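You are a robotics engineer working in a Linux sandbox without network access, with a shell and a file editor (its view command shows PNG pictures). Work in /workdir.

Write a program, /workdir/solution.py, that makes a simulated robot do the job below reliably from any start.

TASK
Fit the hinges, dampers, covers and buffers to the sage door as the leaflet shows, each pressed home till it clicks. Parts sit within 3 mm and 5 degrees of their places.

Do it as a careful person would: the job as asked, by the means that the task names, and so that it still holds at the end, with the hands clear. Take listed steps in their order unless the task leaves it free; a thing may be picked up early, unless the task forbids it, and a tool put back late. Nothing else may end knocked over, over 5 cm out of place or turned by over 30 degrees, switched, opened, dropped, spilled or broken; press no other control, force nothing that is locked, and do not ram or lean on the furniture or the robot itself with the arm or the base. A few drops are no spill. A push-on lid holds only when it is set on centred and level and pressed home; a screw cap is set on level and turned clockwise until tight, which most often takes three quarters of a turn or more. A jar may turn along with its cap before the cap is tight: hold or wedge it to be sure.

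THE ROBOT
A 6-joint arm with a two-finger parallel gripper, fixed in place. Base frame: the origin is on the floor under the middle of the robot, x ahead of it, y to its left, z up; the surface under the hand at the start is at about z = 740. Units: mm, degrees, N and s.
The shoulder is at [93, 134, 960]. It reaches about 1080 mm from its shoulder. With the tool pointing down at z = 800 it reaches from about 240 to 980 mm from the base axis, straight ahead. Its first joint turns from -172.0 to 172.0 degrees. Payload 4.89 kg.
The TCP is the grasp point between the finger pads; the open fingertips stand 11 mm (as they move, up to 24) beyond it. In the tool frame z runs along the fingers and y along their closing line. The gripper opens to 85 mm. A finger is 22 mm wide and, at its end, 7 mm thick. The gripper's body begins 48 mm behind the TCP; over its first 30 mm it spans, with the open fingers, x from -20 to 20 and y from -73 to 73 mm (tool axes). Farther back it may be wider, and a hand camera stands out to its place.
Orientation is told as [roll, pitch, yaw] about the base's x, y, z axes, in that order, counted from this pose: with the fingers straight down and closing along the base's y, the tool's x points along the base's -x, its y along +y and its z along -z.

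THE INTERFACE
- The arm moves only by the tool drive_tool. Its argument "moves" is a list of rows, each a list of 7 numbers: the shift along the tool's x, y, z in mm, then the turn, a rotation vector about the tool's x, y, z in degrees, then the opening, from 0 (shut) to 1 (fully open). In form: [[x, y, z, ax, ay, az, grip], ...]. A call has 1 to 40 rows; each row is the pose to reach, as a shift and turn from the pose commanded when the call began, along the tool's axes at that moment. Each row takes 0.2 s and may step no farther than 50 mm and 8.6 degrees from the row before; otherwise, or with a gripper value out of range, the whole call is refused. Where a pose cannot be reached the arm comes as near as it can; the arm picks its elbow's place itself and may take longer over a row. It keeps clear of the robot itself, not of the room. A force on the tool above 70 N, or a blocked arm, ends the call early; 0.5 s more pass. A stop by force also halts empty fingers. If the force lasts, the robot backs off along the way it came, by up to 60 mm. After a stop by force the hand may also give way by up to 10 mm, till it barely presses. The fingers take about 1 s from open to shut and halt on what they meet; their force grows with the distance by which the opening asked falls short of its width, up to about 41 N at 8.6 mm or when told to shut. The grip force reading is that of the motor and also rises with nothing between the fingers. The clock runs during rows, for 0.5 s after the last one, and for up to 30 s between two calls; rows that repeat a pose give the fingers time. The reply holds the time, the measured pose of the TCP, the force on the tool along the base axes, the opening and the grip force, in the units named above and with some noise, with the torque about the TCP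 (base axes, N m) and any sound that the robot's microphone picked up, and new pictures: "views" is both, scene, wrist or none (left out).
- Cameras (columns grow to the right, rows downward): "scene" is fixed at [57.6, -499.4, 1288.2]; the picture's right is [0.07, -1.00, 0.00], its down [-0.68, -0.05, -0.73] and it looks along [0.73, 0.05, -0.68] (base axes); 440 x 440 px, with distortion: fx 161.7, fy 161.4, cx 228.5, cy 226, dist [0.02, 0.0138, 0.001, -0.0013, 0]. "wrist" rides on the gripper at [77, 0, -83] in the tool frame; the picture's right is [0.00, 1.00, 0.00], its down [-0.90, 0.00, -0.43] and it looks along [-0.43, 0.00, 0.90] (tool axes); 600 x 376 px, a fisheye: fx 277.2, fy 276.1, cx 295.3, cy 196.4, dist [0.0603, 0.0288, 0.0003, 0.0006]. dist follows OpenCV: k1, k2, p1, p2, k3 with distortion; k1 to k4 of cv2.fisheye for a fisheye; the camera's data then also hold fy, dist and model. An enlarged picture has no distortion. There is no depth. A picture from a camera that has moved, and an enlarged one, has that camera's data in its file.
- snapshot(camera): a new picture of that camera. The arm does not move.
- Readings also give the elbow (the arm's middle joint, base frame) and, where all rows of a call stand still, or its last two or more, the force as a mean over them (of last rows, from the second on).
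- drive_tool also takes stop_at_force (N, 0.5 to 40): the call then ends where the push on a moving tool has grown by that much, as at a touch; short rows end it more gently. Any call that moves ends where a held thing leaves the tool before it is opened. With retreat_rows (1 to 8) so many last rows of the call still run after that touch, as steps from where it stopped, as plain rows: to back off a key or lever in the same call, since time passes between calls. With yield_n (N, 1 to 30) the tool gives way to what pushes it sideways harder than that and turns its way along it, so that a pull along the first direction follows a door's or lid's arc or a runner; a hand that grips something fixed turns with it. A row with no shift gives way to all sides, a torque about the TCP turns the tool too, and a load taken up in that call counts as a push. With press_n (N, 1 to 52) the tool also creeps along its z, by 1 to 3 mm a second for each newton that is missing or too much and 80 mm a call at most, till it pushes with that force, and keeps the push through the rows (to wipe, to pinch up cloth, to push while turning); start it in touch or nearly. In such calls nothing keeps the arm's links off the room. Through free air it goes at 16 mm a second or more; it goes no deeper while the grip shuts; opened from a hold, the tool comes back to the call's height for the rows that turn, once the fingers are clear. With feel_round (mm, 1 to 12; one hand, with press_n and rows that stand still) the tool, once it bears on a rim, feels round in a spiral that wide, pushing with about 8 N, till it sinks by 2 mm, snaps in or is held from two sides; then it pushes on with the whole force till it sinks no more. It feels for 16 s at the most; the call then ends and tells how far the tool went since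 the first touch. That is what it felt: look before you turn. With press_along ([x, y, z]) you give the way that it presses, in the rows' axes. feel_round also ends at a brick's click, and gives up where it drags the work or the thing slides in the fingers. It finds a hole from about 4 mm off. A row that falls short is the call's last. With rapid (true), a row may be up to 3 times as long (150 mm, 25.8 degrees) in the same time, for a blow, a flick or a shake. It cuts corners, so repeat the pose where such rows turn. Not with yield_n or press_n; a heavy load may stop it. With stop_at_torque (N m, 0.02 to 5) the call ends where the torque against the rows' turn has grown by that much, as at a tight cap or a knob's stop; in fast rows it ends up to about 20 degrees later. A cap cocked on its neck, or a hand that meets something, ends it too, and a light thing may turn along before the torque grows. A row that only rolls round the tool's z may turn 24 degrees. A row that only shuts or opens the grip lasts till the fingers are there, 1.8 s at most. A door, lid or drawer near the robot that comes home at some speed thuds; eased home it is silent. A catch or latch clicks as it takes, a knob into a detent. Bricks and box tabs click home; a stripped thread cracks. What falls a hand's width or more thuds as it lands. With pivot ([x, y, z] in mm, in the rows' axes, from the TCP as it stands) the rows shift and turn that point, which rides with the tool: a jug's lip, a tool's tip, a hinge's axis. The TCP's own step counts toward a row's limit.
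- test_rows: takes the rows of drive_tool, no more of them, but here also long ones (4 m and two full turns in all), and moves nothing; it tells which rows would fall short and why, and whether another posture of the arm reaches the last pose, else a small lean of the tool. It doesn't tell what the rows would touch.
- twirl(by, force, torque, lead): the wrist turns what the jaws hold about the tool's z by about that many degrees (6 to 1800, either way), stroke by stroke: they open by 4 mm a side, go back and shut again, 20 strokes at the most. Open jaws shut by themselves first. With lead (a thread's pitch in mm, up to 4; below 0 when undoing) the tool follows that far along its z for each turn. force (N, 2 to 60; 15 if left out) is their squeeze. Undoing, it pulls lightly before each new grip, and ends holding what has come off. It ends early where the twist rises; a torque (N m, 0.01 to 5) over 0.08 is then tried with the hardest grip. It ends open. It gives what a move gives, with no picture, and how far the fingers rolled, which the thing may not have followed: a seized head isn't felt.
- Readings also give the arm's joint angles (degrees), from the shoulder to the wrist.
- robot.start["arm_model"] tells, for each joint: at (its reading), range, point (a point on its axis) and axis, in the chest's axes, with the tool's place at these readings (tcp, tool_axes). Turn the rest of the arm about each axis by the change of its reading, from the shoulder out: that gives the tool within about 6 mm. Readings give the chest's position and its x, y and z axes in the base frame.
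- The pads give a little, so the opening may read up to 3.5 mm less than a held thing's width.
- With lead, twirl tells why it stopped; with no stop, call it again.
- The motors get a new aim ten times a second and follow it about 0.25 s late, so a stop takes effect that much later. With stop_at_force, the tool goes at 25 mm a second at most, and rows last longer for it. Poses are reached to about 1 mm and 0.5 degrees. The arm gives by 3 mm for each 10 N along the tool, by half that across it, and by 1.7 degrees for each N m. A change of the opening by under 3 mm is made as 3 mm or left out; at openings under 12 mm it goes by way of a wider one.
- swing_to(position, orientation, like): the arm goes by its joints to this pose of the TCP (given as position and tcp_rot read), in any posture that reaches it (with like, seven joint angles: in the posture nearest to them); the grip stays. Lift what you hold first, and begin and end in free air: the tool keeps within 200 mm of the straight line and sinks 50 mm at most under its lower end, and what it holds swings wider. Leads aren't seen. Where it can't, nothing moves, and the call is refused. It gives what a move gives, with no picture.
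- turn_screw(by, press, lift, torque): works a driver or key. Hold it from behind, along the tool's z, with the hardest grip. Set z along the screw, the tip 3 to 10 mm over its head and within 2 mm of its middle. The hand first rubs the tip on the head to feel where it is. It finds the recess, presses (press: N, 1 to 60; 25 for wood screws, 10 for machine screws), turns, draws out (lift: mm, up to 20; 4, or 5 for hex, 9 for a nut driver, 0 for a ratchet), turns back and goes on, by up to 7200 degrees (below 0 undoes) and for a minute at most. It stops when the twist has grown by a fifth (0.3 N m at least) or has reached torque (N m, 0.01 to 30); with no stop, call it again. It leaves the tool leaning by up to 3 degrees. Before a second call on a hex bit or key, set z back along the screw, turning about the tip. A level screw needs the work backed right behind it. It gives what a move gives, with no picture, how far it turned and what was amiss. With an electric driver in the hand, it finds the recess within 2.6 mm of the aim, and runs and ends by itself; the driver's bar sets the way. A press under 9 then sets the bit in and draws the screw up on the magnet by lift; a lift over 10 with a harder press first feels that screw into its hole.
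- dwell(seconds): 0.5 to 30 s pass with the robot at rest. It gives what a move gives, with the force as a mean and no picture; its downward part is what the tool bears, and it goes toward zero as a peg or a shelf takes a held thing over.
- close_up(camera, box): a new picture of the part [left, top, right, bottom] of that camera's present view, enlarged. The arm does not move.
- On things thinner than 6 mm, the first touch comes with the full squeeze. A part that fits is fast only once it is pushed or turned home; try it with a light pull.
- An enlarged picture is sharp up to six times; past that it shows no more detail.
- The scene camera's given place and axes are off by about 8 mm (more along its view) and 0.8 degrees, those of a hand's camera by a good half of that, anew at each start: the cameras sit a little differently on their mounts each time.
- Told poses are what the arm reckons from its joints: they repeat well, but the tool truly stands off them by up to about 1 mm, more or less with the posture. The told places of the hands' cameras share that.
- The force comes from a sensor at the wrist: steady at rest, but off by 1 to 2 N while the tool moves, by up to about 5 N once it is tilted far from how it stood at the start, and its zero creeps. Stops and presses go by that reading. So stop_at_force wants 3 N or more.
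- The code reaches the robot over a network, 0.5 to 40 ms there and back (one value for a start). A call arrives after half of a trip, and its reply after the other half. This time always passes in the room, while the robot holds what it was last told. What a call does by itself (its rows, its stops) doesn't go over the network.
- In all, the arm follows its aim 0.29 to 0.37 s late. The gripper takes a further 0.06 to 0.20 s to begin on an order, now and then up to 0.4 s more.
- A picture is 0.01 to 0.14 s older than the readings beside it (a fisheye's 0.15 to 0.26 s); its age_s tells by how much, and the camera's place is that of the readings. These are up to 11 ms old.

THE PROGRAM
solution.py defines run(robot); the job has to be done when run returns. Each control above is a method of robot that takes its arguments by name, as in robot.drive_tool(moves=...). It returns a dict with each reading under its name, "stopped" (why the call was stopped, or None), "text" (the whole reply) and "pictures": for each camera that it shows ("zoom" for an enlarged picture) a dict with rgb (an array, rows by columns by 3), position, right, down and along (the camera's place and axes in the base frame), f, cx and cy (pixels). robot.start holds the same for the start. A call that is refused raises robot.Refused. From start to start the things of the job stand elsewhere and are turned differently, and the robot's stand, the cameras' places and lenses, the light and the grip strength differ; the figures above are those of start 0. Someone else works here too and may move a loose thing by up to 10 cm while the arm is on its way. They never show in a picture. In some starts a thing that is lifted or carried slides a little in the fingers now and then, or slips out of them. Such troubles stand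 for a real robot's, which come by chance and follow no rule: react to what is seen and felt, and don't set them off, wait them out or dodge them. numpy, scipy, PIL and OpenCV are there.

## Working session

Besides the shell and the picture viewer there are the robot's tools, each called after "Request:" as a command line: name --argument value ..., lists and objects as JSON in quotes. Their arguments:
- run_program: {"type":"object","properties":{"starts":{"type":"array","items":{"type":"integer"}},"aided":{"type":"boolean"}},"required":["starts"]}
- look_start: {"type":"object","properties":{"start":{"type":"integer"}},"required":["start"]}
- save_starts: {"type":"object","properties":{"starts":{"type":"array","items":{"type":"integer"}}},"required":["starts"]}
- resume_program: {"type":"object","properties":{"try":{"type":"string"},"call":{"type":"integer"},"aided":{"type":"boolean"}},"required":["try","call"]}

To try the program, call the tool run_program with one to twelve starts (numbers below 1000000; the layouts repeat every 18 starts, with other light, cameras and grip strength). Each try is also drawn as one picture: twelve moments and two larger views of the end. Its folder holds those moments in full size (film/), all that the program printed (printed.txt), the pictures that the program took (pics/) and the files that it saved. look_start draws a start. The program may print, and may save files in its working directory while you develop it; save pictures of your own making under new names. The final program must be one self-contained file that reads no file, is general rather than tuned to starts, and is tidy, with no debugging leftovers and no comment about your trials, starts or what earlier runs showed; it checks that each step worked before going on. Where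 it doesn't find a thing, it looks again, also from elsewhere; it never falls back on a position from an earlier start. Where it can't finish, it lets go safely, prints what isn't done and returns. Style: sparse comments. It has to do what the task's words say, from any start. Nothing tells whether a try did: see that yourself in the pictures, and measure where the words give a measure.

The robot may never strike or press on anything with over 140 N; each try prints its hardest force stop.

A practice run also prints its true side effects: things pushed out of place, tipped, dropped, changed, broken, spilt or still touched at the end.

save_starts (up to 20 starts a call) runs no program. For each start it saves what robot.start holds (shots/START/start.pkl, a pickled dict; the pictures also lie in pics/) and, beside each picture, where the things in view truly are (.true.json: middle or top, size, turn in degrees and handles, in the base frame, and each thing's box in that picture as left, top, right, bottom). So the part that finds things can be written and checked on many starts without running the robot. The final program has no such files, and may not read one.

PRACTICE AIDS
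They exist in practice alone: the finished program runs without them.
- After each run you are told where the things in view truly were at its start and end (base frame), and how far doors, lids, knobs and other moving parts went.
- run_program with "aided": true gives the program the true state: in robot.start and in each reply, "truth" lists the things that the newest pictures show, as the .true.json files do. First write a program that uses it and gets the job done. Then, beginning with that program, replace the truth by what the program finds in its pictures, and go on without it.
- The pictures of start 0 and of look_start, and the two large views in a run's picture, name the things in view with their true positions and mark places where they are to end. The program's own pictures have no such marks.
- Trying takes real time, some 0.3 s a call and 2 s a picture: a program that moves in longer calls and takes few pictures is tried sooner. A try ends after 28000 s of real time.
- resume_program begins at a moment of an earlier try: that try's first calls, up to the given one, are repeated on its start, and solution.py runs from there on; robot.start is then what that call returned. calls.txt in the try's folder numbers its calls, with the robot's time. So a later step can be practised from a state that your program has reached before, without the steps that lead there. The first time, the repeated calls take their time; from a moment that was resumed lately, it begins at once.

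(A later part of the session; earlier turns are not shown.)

```bash
cd /workdir; cat src/l_hand.py src/e_arm.py
```

```text
# ---------------------------------------------------------------- handling parts

# a part this high over its seat is ready to snap in; one above STUCK bears on a rim
READY, STUCK = 1.8, 3.2
SPIRAL = np.array([0.53 * np.sqrt(s) * np.array([np.cos(3.7 * np.sqrt(s)), np.sin(3.7 * np.sqrt(s))])
                   for s in range(1, 43)]).reshape(-1, 6, 2)


class Hand:
    """Picks parts up, sets them down and presses them home."""

    def __init__(self, arm, room, sight, planner):
        self.arm, self.room, self.sight, self.planner = arm, room, sight, planner
        self.source, self.width, self.doubt = None, 0, None

    def holds(self):
        return max(0.8, self.width - 3.8) < self.arm.width < self.width + 2.5

    def rise(self, by):
        self.arm.follow(self.arm.line(shift(0, 0, by) @ self.arm.aim, 20))

    def lower(self, goal):
        """Goes level to over goal, and straight down to it."""
        arm = self.arm
        arm.follow(arm.line(shift(0, 0, arm.aim[2, 3] - goal[2, 3]) @ goal, 20))
        if not arm.follow(arm.line(goal, 5), stop_at_force=8) and not arm.follow(arm.line(goal, 2), stop_at_force=8):
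            raise Trouble("something is in the way")

    def touch(self, goal, beyond, force):
        """Goes gently down to goal and beyond, till the tool bears on something. Returns its height over goal."""
        arm = self.arm
        for _ in range(3):
            before = arm.tool[2, 3]
            free = arm.follow(arm.line(shift(0, 0, -beyond) @ goal, 2), stop_at_force=force)
            if free or arm.tool[2, 3] < goal[2, 3] + 2 or arm.tool[2, 3] > before - 0.7:
                break
        return arm.tool[2, 3] - goal[2, 3]

    def push(self, force, rows=None):
        self.arm.drive(rows or [self.arm.aim] * 5, press_n=force, press_along=[float(v) for v in -self.arm.aim[2, :3]])

    def feel_floor(self, part, plan):
        """How much higher than reckoned the surface under a part is, or None if the fingers can't tell."""
        arm, goal = self.arm, part.pose @ plan.grip
        tips = hand_balls(arm.width)[hand_balls(arm.width)[:, 3] == 0, :3]
        down = shift(0, 0, self.room.ground(part.middle) - apply(goal, tips)[:, 2].min()) @ goal
        if not self.room.lies_flat(part) or self.planner.leeway(shift(0, 0, GAP) @ down, [arm.width], part) < 0:
            return None
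        error = self.touch(down, 4.5, 3) - 0.2
        if error > 2.5:
            raise Trouble("something is under the fingers")
        return error if arm.stopped else None

    def pick(self, part, plan):
        """Takes a part up. False if the picture from just above it calls for a new plan."""
        arm, room = self.arm, self.room
        planned = part.pose @ plan.grip
        room.travel(shift(0, 0, 38) @ planned, plan.opening)
        view = arm.picture(part.corners, 20)
        if not self.sight.refit(view, part):
            room.lose(part)
            raise Trouble(f"the {part.kind.name} isn't where it was")
        change = twist(inv(planned) @ part.pose @ plan.grip)
        if norm(change[:3]) > 3 or norm(change[3:]) > 6:
            return False
        try:
            self.lower(shift(0, 0, 5) @ part.pose @ plan.grip)
            error = self.feel_floor(part, plan)
        except Trouble:
            room.lose(part)
            raise
        if error is not None:
            part.move(self.sight.fit([view], part.shape, shift(0, 0, error) @ part.pose, LYING, CLOSING[1:], [part])[0])
        arm.follow(arm.line(part.pose @ plan.grip, 2))
        arm.follow([arm.aim], 0)
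        self.source, self.width = arm.tool, min(plan.width, arm.width) if plan.purpose == "free" else plan.width
        if not self.holds():
            arm.follow([arm.aim], plan.opening)
            room.lose(part)
            raise Trouble(f"the fingers missed the {part.kind.name}")
        # the jaws centre and square the part, and leave it as it lay in their own plane
        pads = shift(0, 0, fingertip(plan.width) - 5)
        off = twist(inv(arm.tool @ pads) @ part.pose @ plan.grip @ pads) * [1, 0, 1, 0, 1, 0]
        room.things.remove(part)
        room.held, room.hold = part, pads @ nudge(off) @ inv(plan.grip @ pads)
        self.doubt = [1.5, 0.8, 1.5 if error is None else 0.3, 0.6, 1.5, 1]
        self.rise(30)
        self.check_hold()
        return True

    def check_hold(self):
        if not self.holds():
            raise Trouble(f"the {self.room.held.kind.name} slipped out")

    def let_go(self):
        """Opens the fingers and lifts them clear. Returns the part, which is then in the room's list again."""
        arm, room, part = self.arm, self.room, self.room.held
        part.move(arm.tool @ room.hold)
        room.things.append(part)
        room.held = None
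        arm.follow([arm.aim], self.width + RELEASE)
        self.rise(40)
        return part

    def set_down(self, goal, place):
        """Sets the held part down at place, with the tool at goal."""
        self.room.travel(shift(0, 0, 30) @ goal)
        self.check_hold()
        self.lower(shift(0, 0, 8) @ goal)
        self.touch(goal, 8, 3)
        self.let_go().move(place)

    def back_off(self):
        """Leaves the hand empty and in free air."""
        arm, room, part = self.arm, self.room, self.room.held
        if not part:
            return self.rise(30)
        if self.holds():
            try:
                self.rise(30)
                self.set_down(self.source, part.pose)
            except Trouble:
                while self.holds() and arm.tool[2, 3] > room.table and not arm.stopped:
                    self.touch(shift(0, 0, -40) @ arm.tool, 0, 4)
        if room.held:
            self.let_go()
        room.lose(part)

    def hover(self, goal, depth):
        """Goes to where the camera sees both the held part and its seat."""
        arm, room = self.arm, self.room
        for back, rise in product((30, 15, 0), depth + np.array([24, 30, 36, 16])):
            T = pose(rise * EZ - back * goal[:3, 0] * [1, 1, 0]) @ goal
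            q = arm.kin.solve(T, arm.side, 0.7)
            if q is not None and room.clearance(q, room.balls(arm.width)) > 8:
                break
        else:
            raise Trouble("no room over the seat")
        # parts are carried over the door, not over the gap behind it
        door = self.sight.door
        behind = apply(inv(door), T[:3, 3])[1]
        via = pose(15 * EZ - behind * door[:3, 1]) @ T
        q = arm.kin.solve(via, arm.side, 0.7)
        if behind > 0 and q is not None and room.clearance(q, room.balls(arm.width)) > 8:
            room.travel(via)
        room.travel(T)

    def regard(self, view):
        """Corrects the held part's place in the fingers from a picture."""
        room = self.room
        pads = shift(0, 0, fingertip(self.width) - 5)

        def hold(x):
            return pads @ nudge(x) @ inv(pads) @ room.hold

        def fit(doubt, reaches):
            jobs = [(view, room.held.shape, [view.hand])]
            return align(jobs, lambda x: [inv(self.arm.eye) @ hold(x)], doubt, reaches)

        # either it is where it was gripped, or it has slid down
        down = -view.tool[2, :3]
        x, share = fit(self.doubt, CLOSING)
        slid, slid_share = fit(np.hypot(self.doubt, np.r_[4 * down, 0, 3, 0]), (5,) + CLOSING)
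        if slid[:3] @ down > 1.2 and slid_share > share - 0.03 or slid_share > share + 0.15:
            x, share = slid, slid_share
        if share < (0.7 if room.held.kind in COVERS else 0.45):
            raise Trouble(f"the {room.held.kind.name} has shifted in the fingers")
        room.hold = hold(x)

    def settle(self, goal):
        """Feels round under a light push. True once the held part has sunk into its seat, or is hemmed in by it."""
        arm, k, hemmed = self.arm, 0, 0
        centre, height = goal[:2, 3], arm.tool[2, 3] - goal[2, 3]

        def slide(offsets):
            self.push(6, [pose([*(centre + xy), arm.aim[2, 3]], goal[:3, :3]) for xy in offsets])
            self.check_hold()
            return arm.tool[2, 3] - goal[2, 3]

        if height <= READY:
            return True
        while height > READY and hemmed < 2 and k < (len(SPIRAL) if height > STUCK else 2):
            now = slide(SPIRAL[k])
            hemmed = hemmed + 1 if norm(centre + SPIRAL[k][-1] - arm.tool[:2, 3]) > 1.4 else 0
            k += 1
            if now < max(height - 0.8, READY):
                centre, height, k, hemmed = arm.tool[:2, 3], now, 0, 0
        return slide(np.zeros((3, 2))) <= STUCK or hemmed == 2

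    def press_home(self, forces, clicks):
        """Pushes ever harder till the count of clicks grows, then eases off."""
        for force in forces:
            if self.arm.clicks == clicks:
                self.push(force)
        self.push(2)

    def bring_home(self, goal, depth):
        """Lowers the held part into its seat and pushes on it. False if it slips out on the way."""
        arm, kind, clicks = self.arm, self.room.held.kind, self.arm.clicks
        try:
            self.lower(shift(0, 0, depth + 4) @ goal)
            self.check_hold()
            self.touch(goal, 2, 4)
            self.check_hold()
            if arm.clicks == clicks and not self.settle(goal):
                raise Trouble(f"the {kind.name} didn't find its seat")
        except Trouble:
            if self.holds():
                raise
            return False
        # a hinge is held by its arm, and would tip under a push from there
        self.press_home(() if kind is HINGES else (16, 23, 29), clicks)
        return True

    def insert(self, mark, seat):
        """Fits the held part at seat, a pose in the frame of mark. Returns it once it has clicked home."""
        arm, room, part = self.arm, self.room, self.room.held
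        depth = -part.shape.corners[:, 2].min()
        self.hover(mark.pose @ seat @ inv(room.hold), depth)
        self.check_hold()
        view = arm.picture(np.vstack([apply(arm.tool @ room.hold, part.shape.corners), mark.corners]), 16)
        self.regard(view)
        if part.kind is CUP_COVERS and self.sight.back_to_front(view, view.tool @ room.hold):
            part.twins = []
            return self.set_down(self.source, part.pose @ turn(EZ, 180))
        self.sight.locate(view, mark)
        home, clicks = mark.pose @ seat, arm.clicks
        held = self.bring_home(home @ inv(room.hold), depth)
        self.let_go().move(shift(0, 0, 1.3) @ home)
        if arm.clicks == clicks:
            T, share = self.sight.fit([arm.picture(part.corners, 20)], part.shape, part.pose, LOOSE, CLOSING, [part])
            off = twist(inv(home) @ T)
            if share < (0.4 if held else 0.7) or norm(off[:2]) > 3 or off[2] > 4.5 or norm(off[3:]) > 8:
                room.lose(part)
                raise Trouble(f"the {part.kind.name} " + ("left its seat" if held else "slipped out"))
            part.move(T)
            self.press(part, home)
        part.move(home)
        part.fitted = True
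        return part

    def press(self, part, seat):
        """Presses a part home with the shut fingertips."""
        arm, clicks = self.arm, self.arm.clicks
        for lean, yaw in product((0, 8, -8, 16, -16), (0, 180, 90, -90)):
            goal = (seat @ shift(*part.kind.spot) @ turn(EZ, yaw) @ GRIP @ turn(EY, lean)
                    @ shift(11 * np.sign(lean), 0, -fingertip(0)))
            if self.planner.leeway(goal, [0], part) >= 0:
                break
        else:
            raise Trouble(f"no way to press the {part.kind.name}")
        self.room.travel(shift(0, 0, 30) @ goal, 0)
        self.lower(shift(0, 0, 7) @ goal)
        self.touch(goal, 2, 5)
        self.press_home((27, 35, 45), clicks)
        self.rise(35)
        if arm.clicks == clicks:
            raise Trouble(f"the {part.kind.name} didn't click")


# ---------------------------------------------------------------- the arm

DOWN = np.diag([-1.0, 1.0, -1.0])
GRIP = pose(R=np.c_[-EY, -EX, -EZ])
OPEN = 85.0


def fingertip(width):
    """How far the fingertips stand beyond the TCP at an opening."""
    return np.sqrt(57.15 ** 2 - (width / 2 - 6) ** 2) - 33


@lru_cache(64)
def hand_balls(width):
    """The hand as rows of x, y, z and radius, in the tool's frame."""
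    tip, half = fingertip(width), width / 2
    balls = [(88, 0, -98, 27), (55, 0, -115, 14), (0, 0, -115, 40), (0, 0, -150, 42), (0, 0, -195, 42)]
    balls += [(-52, y, z, 8) for y in (-7, 7) for z in (-84, -100, -114)]
    inner, outer = np.array([half + 7, tip - 44]), np.array([half + 25, tip - 49])
    root, knuckle = np.array([12.7, -77]), np.array([52 + min(half, 32) / 3, -59 - 0.55 * half])
    for s in (-1, 1):
        balls += [(x, s * (half + y), tip, 0) for x in np.linspace(-11, 11, 5) for y in (0, 6.5)]
        balls += [(x, s * (half + y), tip - back, 0) for x in (-11, 11) for y in (0, 6.5) for back in (5, 10)]
        balls += [(x, s * (half + 13.5), tip - 6, 0) for x in (-7.5, 7.5)]
        balls += [(x, s * (half + 7), tip - back, 6.5) for x in (-4.5, 4.5) for back in (17, 30)]
        for a, b, share, x in ((inner, root, 0, 7), (inner, root, 0.35, 12), (inner, root, 0.7, 13),
                               (outer, knuckle, 0, 7), (outer, knuckle, 0.35, 7), (outer, knuckle, 0.7, 7),
                               (outer, knuckle, 1, 7)):
            y, z = a + share * (b - a)
            balls += [(-x, s * y, z, 7), (x, s * y, z, 7)]
        balls.append((0, s * 20, -76, 20))
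    return np.array([(x, y, z, r and r + 1.5) for x, y, z, r in balls])


def finger_shape(width):
    """What of the hand can hide things from its camera."""
    tip, half = fingertip(width), width / 2
    parts = [box(-38, 38, -42, 42, -85, -62, gap=99)]
    for s in (-1, 1):
        parts.append(box(-20, 20, *sorted((0, s * (half + 34))), -85, tip - 56 - (OPEN - width) / 12, gap=99))
        for x, y0, y1, z0, z1 in ((11, 0, 7.5, -38, 0), (9, 7, 14, -38, -6), (15, 2, 34, -75, -36)):
            a, b = sorted((s * (half + y0), s * (half + y1)))
            parts.append(box(-x, x, a, b, tip + z0, tip + z1, gap=99))
    return Shape(parts)


class Kinematics:
    """Joint angles and tool poses of the arm, with its elbow up."""

    def __init__(self, start):
        model = start["arm_model"]
        used = [0, 1, 3, 4, 5, 6]
        points, axes = np.array(model["point"])[used], np.array(model["axis"])[used]
        self.low, self.high = np.array(model["range"], float)[used].T
        self.base = np.array(start["chest position"]) + points[0]
        across = unit(axes[1])
        planar = points - np.outer(points @ across, across)
        self.upper, self.fore = norm(planar[2] - planar[1]), norm(planar[3] - planar[2])
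        self.offset = (points[4] - points[0]) @ across
        self.link = abs((points[5] - points[4]) @ unit(axes[4]))
        self.length = (model["tcp"] - points[4]) @ unit(axes[5])

    def forward(self, q):
        """The tool's pose, and balls round the wrist and the forearm."""
        a = np.radians(q)
        out = np.array([np.cos(a[0]), np.sin(a[0]), 0])
        across = np.array([-out[1], out[0], 0])
        elbow = self.base + self.upper * (np.sin(a[1]) * out + np.cos(a[1]) * EZ)
        wrist = elbow + self.fore * (np.sin(a[1] + a[2]) * out + np.cos(a[1] + a[2]) * EZ)
        c, s = np.cos(a[3] - a[1] - a[2]), np.sin(a[3] - a[1] - a[2])
        link = c * out + s * EZ
        z = np.sin(a[4]) * (s * out - c * EZ) + np.cos(a[4]) * across
        x = -np.cos(a[5]) * link - np.sin(a[5]) * np.cross(z, link)
        corner = wrist + self.offset * across
        hub = corner + self.link * link
        balls = np.c_[[hub - 15 * z, corner - 15 * link, wrist, 0.7 * wrist + 0.3 * elbow], [52, 52, 58, 45]]
        return pose(hub + self.length * z, np.c_[x, np.cross(z, x), z]), balls

    def inverse(self, T, side=1):
        """The joint angles for a pose, with the wrist bent to one side, or None if out of reach."""
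        z = T[:3, 2]
        hub = T[:3, 3] - self.length * z - self.base
        far = np.hypot(hub[0], hub[1])
        if far < self.offset + 20:
            return None
        q0 = np.arctan2(hub[1], hub[0]) - np.arcsin(self.offset / far)
        out = np.array([np.cos(q0), np.sin(q0), 0])
        across = np.array([-out[1], out[0], 0])
        link = side * np.cross(z, across)
        bend = norm(link)
        link = unit(link)
        wrist = hub - self.link * link
        c = ((wrist @ out) ** 2 + wrist[2] ** 2 - self.upper ** 2 - self.fore ** 2) / (2 * self.upper * self.fore)
        if abs(c) > 1:
            return None
        q2 = np.arccos(c)
        q1 = np.arctan2(wrist @ out, wrist[2]) - np.arctan2(self.fore * np.sin(q2), self.upper + self.fore * c)
        q = np.degrees([q0, q1, q2, q1 + q2 + np.arctan2(link[2], link @ out), np.arctan2(side * bend, z @ across),
                        np.arctan2(-T[:3, 0] @ np.cross(z, link), -T[:3, 0] @ link)])
        q[3] = (q[3] + 76) % 360 - 76
        return q

    def solve(self, T, side=1, spare=1.0):
        """As inverse, but None also near a joint's limit, a stretched elbow or a straight wrist."""
        q = self.inverse(T, side)
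        margin = spare * np.array([3, 3, 14, 3, 3, 2])
        if q is None or np.any(q < self.low + margin) or np.any(q > self.high - np.minimum(margin, 4)):
            return None
        return q if abs(np.sin(np.radians(q[4]))) > 0.25 * spare else None


class Arm:
    """The robot's moves and pictures, in base-frame poses."""

    def __init__(self, robot):
        self.robot = robot
        self.kin = Kinematics(robot.start)
        self.take(robot.start)
        self.aim, self.opening = self.tool, min(self.width, OPEN)
        self.lens = View(robot.start["pictures"]["wrist"])
        self.mount = inv(self.tool) @ self.lens.told
        self.fix = np.eye(4)
        self.clicks = 0

    def take(self, reply):
        self.reply = reply
        R = Rotation.from_euler("xyz", reply["tcp_rot"], degrees=True).as_matrix()
        self.tool = pose(reply["position"], R @ DOWN)
        self.joints = np.delete(np.array(reply["joint angles"], float), 2)
        self.side = 1 if self.joints[4] > 0 else -1
        self.width = reply["gripper_width"]
        self.force = np.array(reply.get("mean force", reply["force"]), float)
        self.stopped = reply["stopped"]

    @property
    def eye(self):
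        """The hand camera's pose in the tool's frame."""
        return self.mount @ self.fix

    def drive(self, poses, opening=None, **options):
        if opening is not None:
            self.opening = float(np.clip(opening, 0, OPEN))
        back = inv(self.aim)
        rows = [[*map(float, twist(back @ T)), self.opening / OPEN] for T in poses]
        self.take(self.robot.drive_tool(moves=rows, **options))
        # rows count from the commanded pose, round which the measured one scatters a little
        miss = twist(inv(poses[-1]) @ self.tool)
        if "press_n" in options and not self.stopped:
            self.aim = shift(0, 0, self.tool[2, 3] - poses[-1][2, 3]) @ poses[-1]
        else:
            self.aim = poses[-1] @ nudge(0.25 * miss) if not self.stopped and norm(miss) < 1.5 else self.tool
        self.clicks += any(word in self.reply["text"].partition("heard:")[2] for word in ("snap", "click"))
        return not self.stopped

    def line(self, goal, step=40.0, start=None):
        """Poses along the straight way to goal."""
        start = self.aim if start is None else start
        way = twist(inv(start) @ goal)
        n = int(max(1, np.ceil(norm(way[:3]) / step), np.ceil(norm(way[3:]) / 7.5)))
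        return [start @ nudge(way * k / n) for k in range(1, n + 1)]

    def follow(self, poses, opening=None, settle=1, **options):
        """Drives through any number of poses. False if something stopped the arm."""
        poses = list(poses) + [poses[-1]] * settle
        while poses:
            n = 1
            while n < min(len(poses), 40) and norm(twist(inv(self.tool) @ poses[n])[3:]) < 150:
                n += 1
            if not self.drive(poses[:n], opening, **options):
                return False
            poses = poses[n:]
        return True

    def picture(self, points, margin=10):
        """An enlarged picture of the hand camera that holds these points."""
        uv = self.lens.pixels(apply(inv(self.tool @ self.eye), points))
        low, high = uv.min(0) - margin, uv.max(0) + margin
        half = np.minimum(np.maximum((high - low) / 2, 48), (self.lens.size - 2) / 2)
        middle = np.clip((low + high) / 2, half, self.lens.size - half)
        reply = self.robot.close_up(camera="wrist", box=[int(v) for v in np.r_[middle - half, middle + half]])
        view = View(reply["pictures"]["zoom"], self.fix)
        view.tool = view.told @ inv(self.mount)
        view.hand = (finger_shape(self.width), inv(self.eye))
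        return view
```

```bash
cd /workdir; cat src/j_plan.py src/c_models.py; cat dev.py x_log.py x_drop2.py; cat /tmp/p1.py; cat show.py; cat /tmp/ed.py
```

```text
# ---------------------------------------------------------------- choosing grips

# grip is the tool's pose in the part's frame; goal is where the part is then taken, to "fit", "turn" or "free" it
Plan = namedtuple("Plan", "cost grip width opening goal purpose")
GAP = 0.6
RELEASE = 9


class Planner:
    """Finds grips that serve both to pick a part up and to put it down."""

    def __init__(self, arm, room):
        self.arm, self.room = arm, room
        self.failed = []  # poses of the tool at picks that came to nothing

    def setbacks(self, T):
        return 25 * sum(norm(twist(inv(T) @ F)) < 12 for F in self.failed)

    def depth(self, T, widths, most, part):
        """How far the tool can go on from T, up to most, with the fingertips clear of all but the part."""
        tips = np.vstack([hand_balls(w)[hand_balls(w)[:, 3] == 0, :3] for w in widths])
        while most > -3:
            lack = GAP - self.room.distances(apply(T, tips) + most * T[:3, 2], [part], 3).min()
            if lack <= 0:
                return most
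            most -= np.ceil(4 * lack) / 4
        return -np.inf

    def astride(self, T, width, most, part):
        """How far the tool can go on from T, up to most, before the hand meets the part itself."""
        balls = hand_balls(width)
        for depth in np.arange(most, -3, -0.75):
            if (part.distances(apply(T, balls[:, :3]) + depth * T[:3, 2]) >= np.maximum(balls[:, 3] - 3.5, 0)).all():
                return depth
        return -np.inf

    def leeway(self, T, widths, part):
        """The least gap of the hand and the wrist at T; below zero if there is no way down to T."""
        balls = np.vstack([hand_balls(w) for w in widths])
        for rise in (40, 22, 10, 0):
            q = self.arm.kin.solve(shift(0, 0, rise) @ T, self.arm.side)
            if q is None or self.room.clearance(q, balls, [part]) < GAP - 0.01:
                return -1
        return self.room.clearance(q, balls[balls[:, 3] > 0], [part])

    def candidates(self, kind, start, fitting):
        """Grips, as yet at no depth, that point down on a part lying at start. The plainest come first."""
        found = []
        offsets = (0, 4.5, -4.5) if fitting and kind is not BUFFERS else (0, 4.5, -4.5, 9, -9)
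        for (rank, jaw), same in product(enumerate(kind.jaws[:1] if fitting else kind.jaws), kind.turns):
            frame = start @ same @ jaw.frame
            if abs(frame[2, 1]) > kind.slant:
                continue
            for pitch, flip in product(kind.pitches if fitting else range(-180, 180, 10), (0, 180)):
                lean = angle((frame @ turn(EY, pitch))[:3, 2], -EZ)
                for offset in offsets if lean < 85 else ():
                    cost = 25 * rank + 0.5 * lean + abs(pitch) * fitting + flip / 12 + abs(offset)
                    found.append((cost, jaw, same, pitch, flip, offset))
        return sorted(found, key=lambda c: c[0])

    def landing(self, part, goals, jaw, grip, covered, depth, hold):
        """The best of the goals for a grip, with its cost and the depth that it allows, or None."""
        widths, options, best = (jaw.width, jaw.width + RELEASE), [], None
        for goal in goals:
            end = goal @ grip
            q = self.arm.kin.solve(end, self.arm.side)
            if q is not None:
                options.append((0.3 * angle(end[:3, 2], -EZ) + 20 * abs(np.cos(np.radians(q[4]))), goal, end))
        for cost, goal, end in sorted(options, key=lambda option: option[0]):
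            if best and cost + 60 * np.mean(covered > depth) > best[0] - 3:
                break
            both = self.depth(end, widths, depth, part)
            if np.mean(covered <= both) > hold:
                spare = self.leeway(end @ shift(0, 0, both), widths, part)
                cost += 60 * np.mean(covered > both) + 2 * max(0, 8 - spare)
                if spare >= 0 and (not best or cost < best[0]):
                    best = cost, both, goal
        return best

    def plan(self, part, goals, fitting, slight=False):
        """The best plan that takes a part to one of the goals, or None. A slight grip has less of it under the pads."""
        kind, best, landings = part.kind, None, {}
        hold = kind.hold * (0.4 if slight else 1)
        goals = np.array([goal @ same for goal in goals for same in kind.turns])
        for cost, jaw, same, pitch, flip, offset in self.candidates(kind, part.pose, fitting):
            if best and cost + min(l[0] for l in landings.values() if l) >= best.cost + 10:
                break
            grip = jaw.frame @ turn(EY, pitch) @ turn(EZ, flip) @ shift(offset, 0, -fingertip(jaw.width))
            T = part.pose @ same @ grip
            ends = goals @ grip
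            usable = (ends[:, 2, 2] < -0.1) & (np.abs(ends[:, 2, 1]) < (0.35 if kind is HINGES else 0.05))
            # the depth from which each point of the face lies under the pads
            face = apply(inv(grip), jaw.face)
            covered = np.where(np.abs(face[:, 0]) < 11, face[:, 2] - fingertip(jaw.width) + 1, np.inf)
            if np.mean(covered <= jaw.depth) <= hold or not usable.any():
                continue
            if self.arm.kin.solve(T, self.arm.side) is None:
                continue
            for slack in (20, 9):
                widths = (jaw.width, min(jaw.width + slack / 2, OPEN - 1), min(jaw.width + slack, OPEN - 1))
                depth = self.depth(T, widths, self.astride(T, jaw.width + 3.8, jaw.depth, part), part)
                way = (jaw, pitch, flip, offset, depth)
                if np.mean(covered <= depth) <= hold or not landings.get(way, True):
                    continue
                leeway = self.leeway(T @ shift(0, 0, depth), widths, part)
                if leeway < 0:
                    continue
                if way not in landings:
                    landings[way] = self.landing(part, goals[usable], jaw, grip, covered, depth, hold)
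                if landings[way]:
                    more, both, goal = landings[way]
                    cost += more + 10 * (slack < 20) + 2 * max(0, 6 - leeway)
                    cost += self.setbacks(T)
                    if not best or cost < best.cost - 1:
                        best = Plan(cost, same @ grip @ shift(0, 0, both), jaw.width, widths[2], goal @ inv(same),
                                    "fit" if fitting else "turn")
                break
        return best

    def pinches(self, part, square):
        """Grips across a part's middle that don't heed its faces, with widths and least depths, the squarest first."""
        points, found = apply(part.pose, part.shape.table[:, :3]), []
        lines = np.array([(part.pose @ same @ jaw.frame)[:3, 1] for jaw in part.kind.jaws for same in part.kind.turns])
        leans = [np.eye(3)] + [spin(lean * spin(EZ * way) @ EX) for lean in (12, 24, 36) for way in range(0, 360, 45)]
        for lean, yaw, offset in product(leans, range(0, 360, 10), (0, 4.5, -4.5, 8.5, -8.5)):
            T = pose(part.middle, square @ lean @ spin(EZ * yaw) @ DOWN) @ shift(offset, 0, 0)
            x, y, z = apply(inv(T), points).T
            across, down = y[(np.abs(x) < 11) & (z < 3)], z[np.abs(x) < 11]
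            width = np.ptp(across) + 2 * part.shape.table[:, 13].max()
            askew = np.degrees(np.arccos(min(1, np.abs(lines @ T[:3, 1]).max())))
            if askew < 60 and width < OPEN - 9:
                T = T @ shift(0, (across.min() + across.max()) / 2, -fingertip(width))
                found.append((askew + 0.5 * angle(T[:3, 2], -EZ) + 1.5 * abs(offset) + self.setbacks(T),
                              width, down.min() + part.kind.hold * np.ptp(down), T))
        return sorted(found, key=lambda pinch: pinch[0])

    def rescue(self, part, stage):
        """A plan that gets a part out of an awkward place to a free one, however it comes to lie there."""
        best = None
        for (cost, width, least, T), slack in product(self.pinches(part, stage[:3, :3]), (14, 7)):
            if best and cost > best.cost:
                break
            widths = (0.8 * width, width, min(width + slack, OPEN - 1))
            depth = self.depth(T, widths, self.astride(T, widths[2], 4, part), part)
            cost += 6 * (4 - depth) + 10 * (slack < 14)
            if depth < least or best and cost >= best.cost or self.leeway(T @ shift(0, 0, depth), widths, part) < 0:
                continue
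            T = T @ shift(0, 0, depth)
            bottom = np.vstack([part.corners, apply(T, hand_balls(width)[:, :3])])[:, 2].min()
            for yaw in (0, 40, -40, 90, -90, 180):
                carry = flat(*stage[:3, 3] + EZ, yaw) @ shift(*-part.middle[:2], -bottom)
                if self.leeway(carry @ T, [width + RELEASE], part) >= 0:
                    best = Plan(cost, inv(part.pose) @ T, width, widths[2], carry @ part.pose, "free")
                    break
        return best


# ---------------------------------------------------------------- the things of the job
# The door's frame: its top face's middle, y toward the hinge edge. A part's frame is parallel to
# that once the part is fitted.

TABLE = 740.0
DOOR_HEIGHT = 46.0
BORES = [(-110, 87.5), (110, 87.5)]
BORE_HOLES = [(0, 0, 17.5), (-22.5, -9.5, 4), (22.5, -9.5, 4)]
BUFFER_HOLES = [(-150, -85), (150, -85)]


def hole(x, y, radius, **kw):
    return cylinder(x, y, radius, -0.01, 0, sides=48 if radius > 10 else 24, tone=-1, **kw)


BORE = Shape([hole(*h) for h in BORE_HOLES])
BUFFER_HOLE = Shape([hole(0, 0, 2.5, at=shift(0, 0, -0.7))])
DOOR_HOLES = Shape([hole(x + dx, y + dy, r) for x, y in BORES for dx, dy, r in BORE_HOLES]
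                   + [hole(x, y, 2.5, at=shift(0, 0, -0.7)) for x, y in BUFFER_HOLES])
DOOR = Shape(DOOR_HOLES.prisms + [box(-180, 180, -110, 110, -0.01, 0, gap=4, weight=0.5)])
SLAB = Shape([box(-180, 180, -110, 110, -19, 0, gap=99)])
JIG = Shape([box(*sides, -DOOR_HEIGHT, top, gap=99) for *sides, top in (
    (-180, 180, -110, -55, 0), (-180, 180, 55, 110, 0), (-180, -125, -110, 110, 0), (125, 180, -110, 110, 0),
    (-201, 201, -61, 61, -6), (-101, 101, -130, 0, -6), (-152, 152, 0, 122, -6), (-210, 210, -134, 166, -37),
    (-118, -102, 121, 163, 8), (102, 118, 121, 163, 8))], halo=-0.8)
SCREWS = Shape([cylinder(x, y, 6, -37, -36, sides=10) for x in (-197, 197) for y in (-120, 152)])
REST = Shape([box(-95, 95, -70, 70, 0, 12, 0.5, crease=1, gap=4), box(-80, 80, 50.5, 65, 12, 32, 0.5, crease=1, gap=4)],
             halo=-0.8)
LEAFLET = Shape([Prism([(-96.5, 0), (96.5, 0), (38, 265)], -210, 210, at=pose(R=np.c_[EY, EZ, EX]), gap=10)])

HINGE = Shape([plate(-31, 31, -21, -1, 0, 2, 5, 0.3),
               cylinder(0, 0, 17.2, -11.5, 0, 1.5, sides=36),
               box(-8.9, 8.9, 10.3, 78, 8, 22, 0.6),
               box(-6.4, 6.4, 2.2, 15, 0, 12.5, 1.2, weight=0.5),
               box(-11, 11, -1, 14, 0, 0.29, tone=-1),
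               *[cylinder(x, -9.5, 3.9, 2, 3.5, 0.2, sides=16) for x in (-22.5, 22.5)],
               *[cylinder(x, -9.5, 3.6, -10, 0, 0.8, sides=16) for x in (-22.5, 22.5)],
               *[cylinder(0, y, 3.4, 22, 22.1, sides=16, tone=-1, weight=2) for y in (30, 60)],
               *[box(-7.6, 7.6, y - 1, y + 1, 21, 24, 0.7, weight=0.3) for y in (12.3, 45.3, 76.3)]])
CUP_COVER = Shape([box(-33.8, 33.8, -11.3, 11.3, 0, 4.5, 2, tone=-1),
                   box(-33.8, 33.8, -11.3, -9.3, -3.5, 0, 0.7, tone=-1),
                   box(-33.8, -31.8, -9.3, 11.3, -3.5, 0, 0.7, tone=-1),
                   box(31.8, 33.8, -9.3, 11.3, -3.5, 0, 0.7, tone=-1)], plain=True)
DAMPER = Shape([box(-11.7, 11.7, -14.9, 14.9, 0, 13.2, 1.4),
                box(-11.7, -9.6, -14.8, 14.8, -7.8, 0, 0.5, tone=-1),
                box(9.6, 11.7, -14.8, 14.8, -7.8, 0, 0.5, tone=-1),
                cylinder(0, 7.55, 3, 14, 22.9, 0.4, sides=16, at=turn(EX, 90))], plain=True)
ARM_COVER = Shape([box(-11.6, 11.6, -13.85, 13.85, 0, 3.5, 1.6, tone=-1),
                   box(-11.35, -9.7, -13.8, 13.8, -8, 0, 0.5, tone=-1),
                   box(9.7, 11.35, -13.8, 13.8, -8, 0, 0.5, tone=-1)], plain=True)
BUFFER = Shape([cylinder(0, 0, 6.12, 1, 8.4, 0.9, sides=24), cylinder(0, 0, 6.12, 0, 7.5, 0.1, sides=24),
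                cylinder(0, 0, 3, 6.9, 9.15, 0.5, sides=16), cylinder(0, 0, 2.38, -6.8, 0, 0.8, sides=12)], plain=True)


import pickle,glob,json,time,sys,os
for _f in sorted(glob.glob('/workdir/src/*.py')): exec(compile(open(_f).read().replace('sure=sure, scale=scale)','sure=sure, scale=scale, uv=uv, found=found)'),_f,'exec'))
np.set_printoptions(precision=2,suppress=True,linewidth=170)
def load(f,fix=None):
    o=pickle.load(open(f,'rb')); v=View(list(o['pictures'].values())[0],fix); v.o=o; return v
def loadpng(f,fix=None):
    d=json.load(open(f[:-4]+'.json')); d['rgb']=cv2.imread(f)[...,::-1].copy(); return View(d,fix)
def overlay(view,items,up=1,crop=False):
    im=cv2.resize(view.rgb[...,::-1],None,fx=up,fy=up,interpolation=cv2.INTER_CUBIC); allp=[]
    for shape,T,screens in items:
        m=match_edges(view,shape,T,0.6,screens)
        if m is None: continue
        allp.append(m['uv'])
        for uv,f,s in zip(m['uv'],m['found'],m['sure']):
            good=s>.3 and abs(f)<max(1.2,.3*m['scale'])
            cv2.circle(im,tuple(np.round(((uv+.5)*up-.5)*16).astype(int)),14,(0,255,0) if good else (0,0,255),-1,cv2.LINE_AA,4)
    if crop and allp:
        p=np.vstack(allp)*up; c=(p.min(0)+p.max(0))/2; h=int((p.max(0)-p.min(0)).max()/2+15)
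        im=cv2.getRectSubPix(im,(2*h,2*h),tuple(map(float,c)))
    return im
def grid(ims,cols,out,size=None,labels=None):
    if size: ims=[cv2.resize(i,(size,int(size*i.shape[0]/i.shape[1])),interpolation=cv2.INTER_AREA if i.shape[1]>size else cv2.INTER_CUBIC) for i in ims]
    h=max(i.shape[0] for i in ims); w=max(i.shape[1] for i in ims); rows=(len(ims)+cols-1)//cols
    o=np.zeros((rows*h,cols*w,3),np.uint8)
    for k,i in enumerate(ims):
        o[k//cols*h:k//cols*h+i.shape[0],k%cols*w:k%cols*w+i.shape[1]]=i if i.ndim==3 else i[...,None]
        if labels: cv2.putText(o,str(labels[k]),(k%cols*w+4,k//cols*h+16),0,.5,(255,0,0),1,cv2.LINE_AA)
    cv2.imwrite(out,o)
def loadv(f,fix=None):
    d=pickle.load(open(f,'rb')); t=d['told']
    v=View(dict(position=t[:3,3],right=t[:3,0],down=t[:3,1],along=t[:3,2],rgb=d['rgb'],f=d['f'][0],fy=d['f'][1],cx=d['centre'][0],cy=d['centre'][1]),d['fix'] if fix is None else fix)
    v.tool=d['tool']; v.mount=d['mount']; v.width=d['width']; v.fix=d['fix'] if fix is None else fix
    v.hand=(finger_shape(d['width']),inv(d['mount']@v.fix)); return v
RUNS={s:f'/workdir/runs/016_start{s}' if s in (0,1,2,3,4,5,6,8) else f'/workdir/runs/017_start{s}' for s in range(18)}
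def data(s):
    d=pickle.load(open(RUNS[s]+'/door.pkl','rb')); fs=sorted(glob.glob(RUNS[s]+'/v*.pkl')); n=len(fs)-len(d['log'])
    d['first']=loadv(fs[n-5],d['fix']); d['views']=[(tag,loadv(f),t) for (tag,t),f in zip(d['log'],fs[n:])]
    return d
class FakeArm:
    def __init__(s,start):
        s.kin=Kinematics(start); s.side=1
def room_of(s,known=True):
    d=data(s); arm=FakeArm(pickle.load(open('/workdir/shots/4/start.pkl','rb'))); room=Room(arm); room.add(JIG,d['door']); room.table=d['door'][2,3]-46
    for o in d['seen'] if known else []:
        if o['name']=='hinge rest': room.add(REST,flat(*o['centre'][:2],room.table,o['yaw']))
        if o['name']=='hinge leaflet': room.add(LEAFLET,flat(*o['centre'][:2],room.table,o['yaw']))
    return d,arm,room
TRUE={'press-in hinge':HINGES,'cup cover':CUP_COVERS,'hinge damper':DAMPERS,'arm cover':ARM_COVERS,'door buffer':BUFFERS}
def rec(run,n):
    f=f'/workdir/runs/{run}/v{n:03d}.pkl'; d=pickle.load(open(f,'rb')); v=loadv(f)
    arm=FakeArm(pickle.load(open('/workdir/shots/4/start.pkl','rb'))); arm.eye=d['mount']@d['fix']; room=Room(arm); room.table=d['table']
    KS={id(k.shape):k for k in KINDS}
    for nm,T,fit in d['things']:
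        t=room.add(globals()[nm],T,KS.get(id(globals()[nm]))); t.fitted=fit
    if d['held']: sh=globals()[d['held'][0]]; room.held=Thing(sh,v.tool@d['held'][1],KS[id(sh)]); room.hold=d['held'][1]
    v.d=d; return v,room,Sight(arm,room,d['door'],d['hue'])
def nearest(v,room):
    return min([t for t in room.things if t.kind],key=lambda t:norm(v.project(t.middle)[0]-v.size/2)+1e4*(apply(inv(v.pose),t.middle)[2]<0))


# ---- dev logging (not part of the solution)
import pickle, os, time, traceback
np.set_printoptions(precision=2,suppress=True,linewidth=200)
_D=dict(n=0,calls=0,job=None,arm=None)
def _log(*a):
    arm=_D['arm']
    with open('log.txt','a') as f: _print(f"[{arm.reply['t']:6.1f} c{_D['calls']} v{_D['n']-1}]",*a,file=f)
_print=print
def print(*a):
    _print(*a); _log('!!!',*a)
def _patch(cls,name):
    def deco(f):
        old=getattr(cls,name); setattr(cls,name,lambda self,*a,**k:f(old,self,*a,**k))
    return deco
def _dp(p):
    return apply(inv(_D['door']),p).round(1) if 'door' in _D else p
@_patch(Arm,'take')
def _(old,self,reply):
    _D['arm']=self; old(self,reply)
@_patch(Arm,'drive')
def _(old,self,poses,opening=None,**o):
    _D['calls']+=1; r=old(self,poses,opening,**o); t=self.reply['text']
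    if opening==0: _D['shut']=self.width
    heard=t.partition('heard:')[2].split('\n')[0]
    if heard: _log('   heard',heard)
    if self.stopped and not ('stop_at_force' in o and 'as much as was asked' in self.stopped): _log('   STOP',self.stopped[:220],self.force)
    return r
@_patch(Arm,'picture')
def _(old,arm,*a,**k):
    _D['calls']+=1; v=old(arm,*a,**k)
    room=_D.get('room')
    pickle.dump(dict(told=v.told,rgb=v.rgb,f=v.f,centre=v.centre,tool=v.tool,width=arm.width,mount=arm.mount,fix=arm.fix,truth=None,
        door=_D.get('door'),hue=_D.get('hue'),table=room.table,things=[(_NAMES[id(t.shape)],t.pose,t.fitted) for t in room.things],held=room.held and (_NAMES[id(room.held.shape)],room.hold)),open(f"v{_D['n']:03d}.pkl",'wb')); _D['n']+=1
    return v
_NAMES={id(v):k for k,v in list(globals().items()) if isinstance(v,Shape)}
@_patch(Room,'__init__')
def _(old,self,arm):
    old(self,arm); _D['room']=self
@_patch(Scout,'__init__')
def _(old,self,*a):
    old(self,*a); _D['door']=self.door; _D['hue']=self.sight.hue; _log('door',twist(self.door),'fix',twist(self.arm.fix))
@_patch(Scout,'survey')
def _(old,self,b):
    _log('survey',b); old(self,b); _log('stock',{k.name:len(self.room.parts(k)) for k in KINDS})
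@_patch(Scout,'inspect')
def _(old,self,p):
    _log('inspect',_dp(p)); old(self,p)
@_patch(Sight,'fixture')
def _(old,self,views,shape,*a):
    T,s=old(self,views,shape,*a); _log('fixture',_NAMES[id(shape)],_dp(T[:3,3]),round(s,2)); return T,s
@_patch(Sight,'identify')
def _(old,self,view,spot,kinds):
    t0=time.process_time(); r=old(self,view,spot,kinds)
    _log('  identify'+' perch'*bool(spot.under),_dp(spot.point),int(spot.area),int(spot.radius),round(float(spot.light),2),'->',r and (r[0].name,_dp(apply(r[1],r[0].shape.middle)),-r[1][2,:3]),f'{time.process_time()-t0:.1f}s'); return r
@_patch(Sight,'fit')
def _(old,self,views,shape,guess,spread,reaches,without=()):
    T,s=old(self,views,shape,guess,spread,reaches,without)
    if without and shape is not LEAFLET:
        M=guess@shift(*shape.middle); _log('  fit',_NAMES[id(shape)],twist(inv(M)@T@shift(*shape.middle)),round(s,2))
    return T,s
@_patch(Hand,'pick')
def _(old,self,part,plan):
    _log('pick',plan.purpose,part.kind.name,_dp(part.middle),f'cost {plan.cost:.0f} w {plan.width:.1f} open {plan.opening:.0f} lean {angle((part.pose@plan.grip)[:3,2],-EZ):.0f}/{angle((plan.goal@plan.grip)[:3,2],-EZ):.0f}',plan.grip[:3,3])
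    
    try: r=old(self,part,plan)
    except Trouble: _log('  grip',_D.get('shut')); raise
    _log('  picked',r,'width',self.arm.width,self.arm.reply['gripper_force'],r and twist(self.room.hold@plan.grip)); return r
@_patch(Hand,'touch')
def _(old,self,goal,beyond,force):
    r=old(self,goal,beyond,force); _log('  touch',round(r,2),'lat',(inv(_D['door'])[:3,:3]@(self.arm.tool[:3,3]-goal[:3,3]))[:2],bool(self.arm.stopped)); _D['goal']=goal; return r
@_patch(Hand,'push')
def _(old,self,force,rows=None):
    old(self,force,rows); _log('  push',force,inv(_D['door'])[:3,:3]@(self.arm.tool[:3,3]-_D['goal'][:3,3]),'F',self.arm.force,'w',self.arm.width)
@_patch(Hand,'regard')
def _(old,self,view):
    G=self.room.hold; pads=shift(0,0,fingertip(self.width)-5); down=-view.tool[2,:3]
    x,s=align([(view,self.room.held.shape,[view.hand])],lambda x:[inv(self.arm.eye)@pads@nudge(x)@inv(pads)@G],np.hypot(self.doubt, np.r_[4 * down, 0, 3, 0]),(5,)+CLOSING)
    y,s2=align([(view,self.room.held.shape,[view.hand])],lambda x:[inv(self.arm.eye)@pads@nudge(x)@inv(pads)@G],self.doubt,CLOSING)
    _log('  in hand',y,round(s2,2),'free',x,round(s,2)); old(self,view); _log('  took',twist(inv(pads)@self.room.hold@inv(G)@pads))
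@_patch(Hand,'set_down')
def _(old,self,goal,place):
    _log('set down',_dp(goal[:3,3])); return old(self,goal,place)
@_patch(Sight,'back_to_front')
def _(old,self,view,T):
    r=old(self,view,T)
    if r: print('back to front')
    return r
@_patch(Job,'fit')
def _(old,self,kind,side):
    _log('=====',SIDES[side],kind.name); return old(self,kind,side)


# ---- dev only: lets go of parts over their seats on purpose, to practise finding them again
_R=dict(rng=None,done=set(),key=None,left=None)
@_patch(Job,'fit')
def _(old,self,kind,side):
    _R['key']=(kind.name,side); r=old(self,kind,side)
    if side==0 and kind is not BUFFERS and self.hinges[0]:
        for b in (-45,20): self.scout.look(self.hinges[0].middle,220,70,b)
        _log('PERCHVIEW')
    return r
@_patch(Hand,'hover')
def _(old,self,goal,depth):
    if _R['rng'] is None: _R['rng']=np.random.default_rng(int(abs(self.arm.robot.start['position'][0])*10))
    old(self,goal,depth); rng=_R['rng']; arm=self.arm
    if 'truth' not in arm.robot.start or _R['key'] in _R['done']: return
    _R['done'].add(_R['key']); u=rng.random()
    if u<0.4:
        T=shift(*rng.normal(0,5,2),depth+rng.uniform(6,26))@goal
        arm.follow(arm.line(T,20)); _drop(arm); raise Trouble('test drop')
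    if u<0.9: _R['left']=goal[2,3]+rng.uniform(3,depth+12)
def _drop(arm):
    _log('DROP',_D['room'].held.kind.name,'at',_dp(apply(arm.tool@_D['room'].hold,[0,0,0])))
    arm.drive([arm.aim]*3,min(85,arm.width+10)); arm.follow(arm.line(shift(0,0,22)@arm.aim,20)); arm.drive([arm.aim]*3,0)
@_patch(Arm,'follow')
def _(old,self,poses,*a,**o):
    z=_R['left']
    if z is None or poses[-1][2,3]>z: return old(self,poses,*a,**o)
    _R['left']=None; keep=[T for T in poses if T[2,3]>z]
    if keep: old(self,keep,*a,**o)
    _drop(self); self.stopped='test drop'; raise Trouble('test drop')
@_patch(Scout,'search_hinges')
def _(old,self,p,r):
    _log('search hinges',_dp(p),r); old(self,p,r)
@_patch(Hand,'press')
def _(old,self,part,seat):
    _log('press',part.kind.name); old(self,part,seat)
exec(open('/workdir/dev.py').read())
import inspect,textwrap
src=open('/workdir/src/i_sight.py').read().replace("best = (0.8 if spot.under else 0.55, None, None)","best = (0.3, None, None)").replace("        return best[1:] if kind else None","        self.score=best[0]\n        return best[1:] if kind else None")
exec(src)
def two(run,a,b):
    va,_,_=rec(run,a); v,room,S=rec(run,b); return [va,v],room,S
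if __name__=='__main__':
    vs,room,S=two('034_start231',47,48); D=inv(vs[-1].d['door'])
    for h in room.parts(HINGES):
        for sp in S.perches(vs[-1],h):
            t=time.time(); r=S.identify(vs,sp,[CUP_COVERS]); print(apply(D,sp.point),r and (apply(D@r[1],r[0].shape.middle),twist(D@r[1])[3:]),round(S.score,2),round(time.time()-t,1))
    for a,b in ((36,37),(37,38),(54,55)):
        vs,room,S=two('034_start235',a,b); D=inv(vs[-1].d['door'])
        sp=S.spots(vs[-1])[0]; t=time.time(); r=S.identify(vs,sp,[HINGES]); print(np.array(sp.levels)-room.table,r and (apply(D@r[1],r[0].shape.middle),twist(D@r[1])[3:]),round(S.score,2),round(time.time()-t,1))
# show.py out run:n run:n ...   (raw + believed things)
exec(open('/workdir/dev.py').read())
ims=[];lab=[]
for a in sys.argv[3:]:
    run,n=a.split(':'); v,room,S=rec(run,int(n))
    items=[(t.shape,inv(v.pose)@t.pose,S.screens(v,t.middle,[t])) for t in room.things if t.kind and apply(inv(v.pose),t.middle)[2]>0]
    if room.held: items.append((room.held.shape,inv(v.pose)@room.held.pose,[v.hand]))
    ims.append(v.rgb[::-1,::-1,::-1] if sys.argv[2]=='raw' else overlay(v,items)[::-1,::-1]); lab.append(a)
grid(ims,min(4,len(ims)),f'view/{sys.argv[1]}.png',size=480,labels=lab)
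def sub(f,a,b):
    p='/workdir/'+f; s=open(p).read(); assert s.count(a)==1,(f,a,s.count(a)); open(p,'w').write(s.replace(a,b))
```

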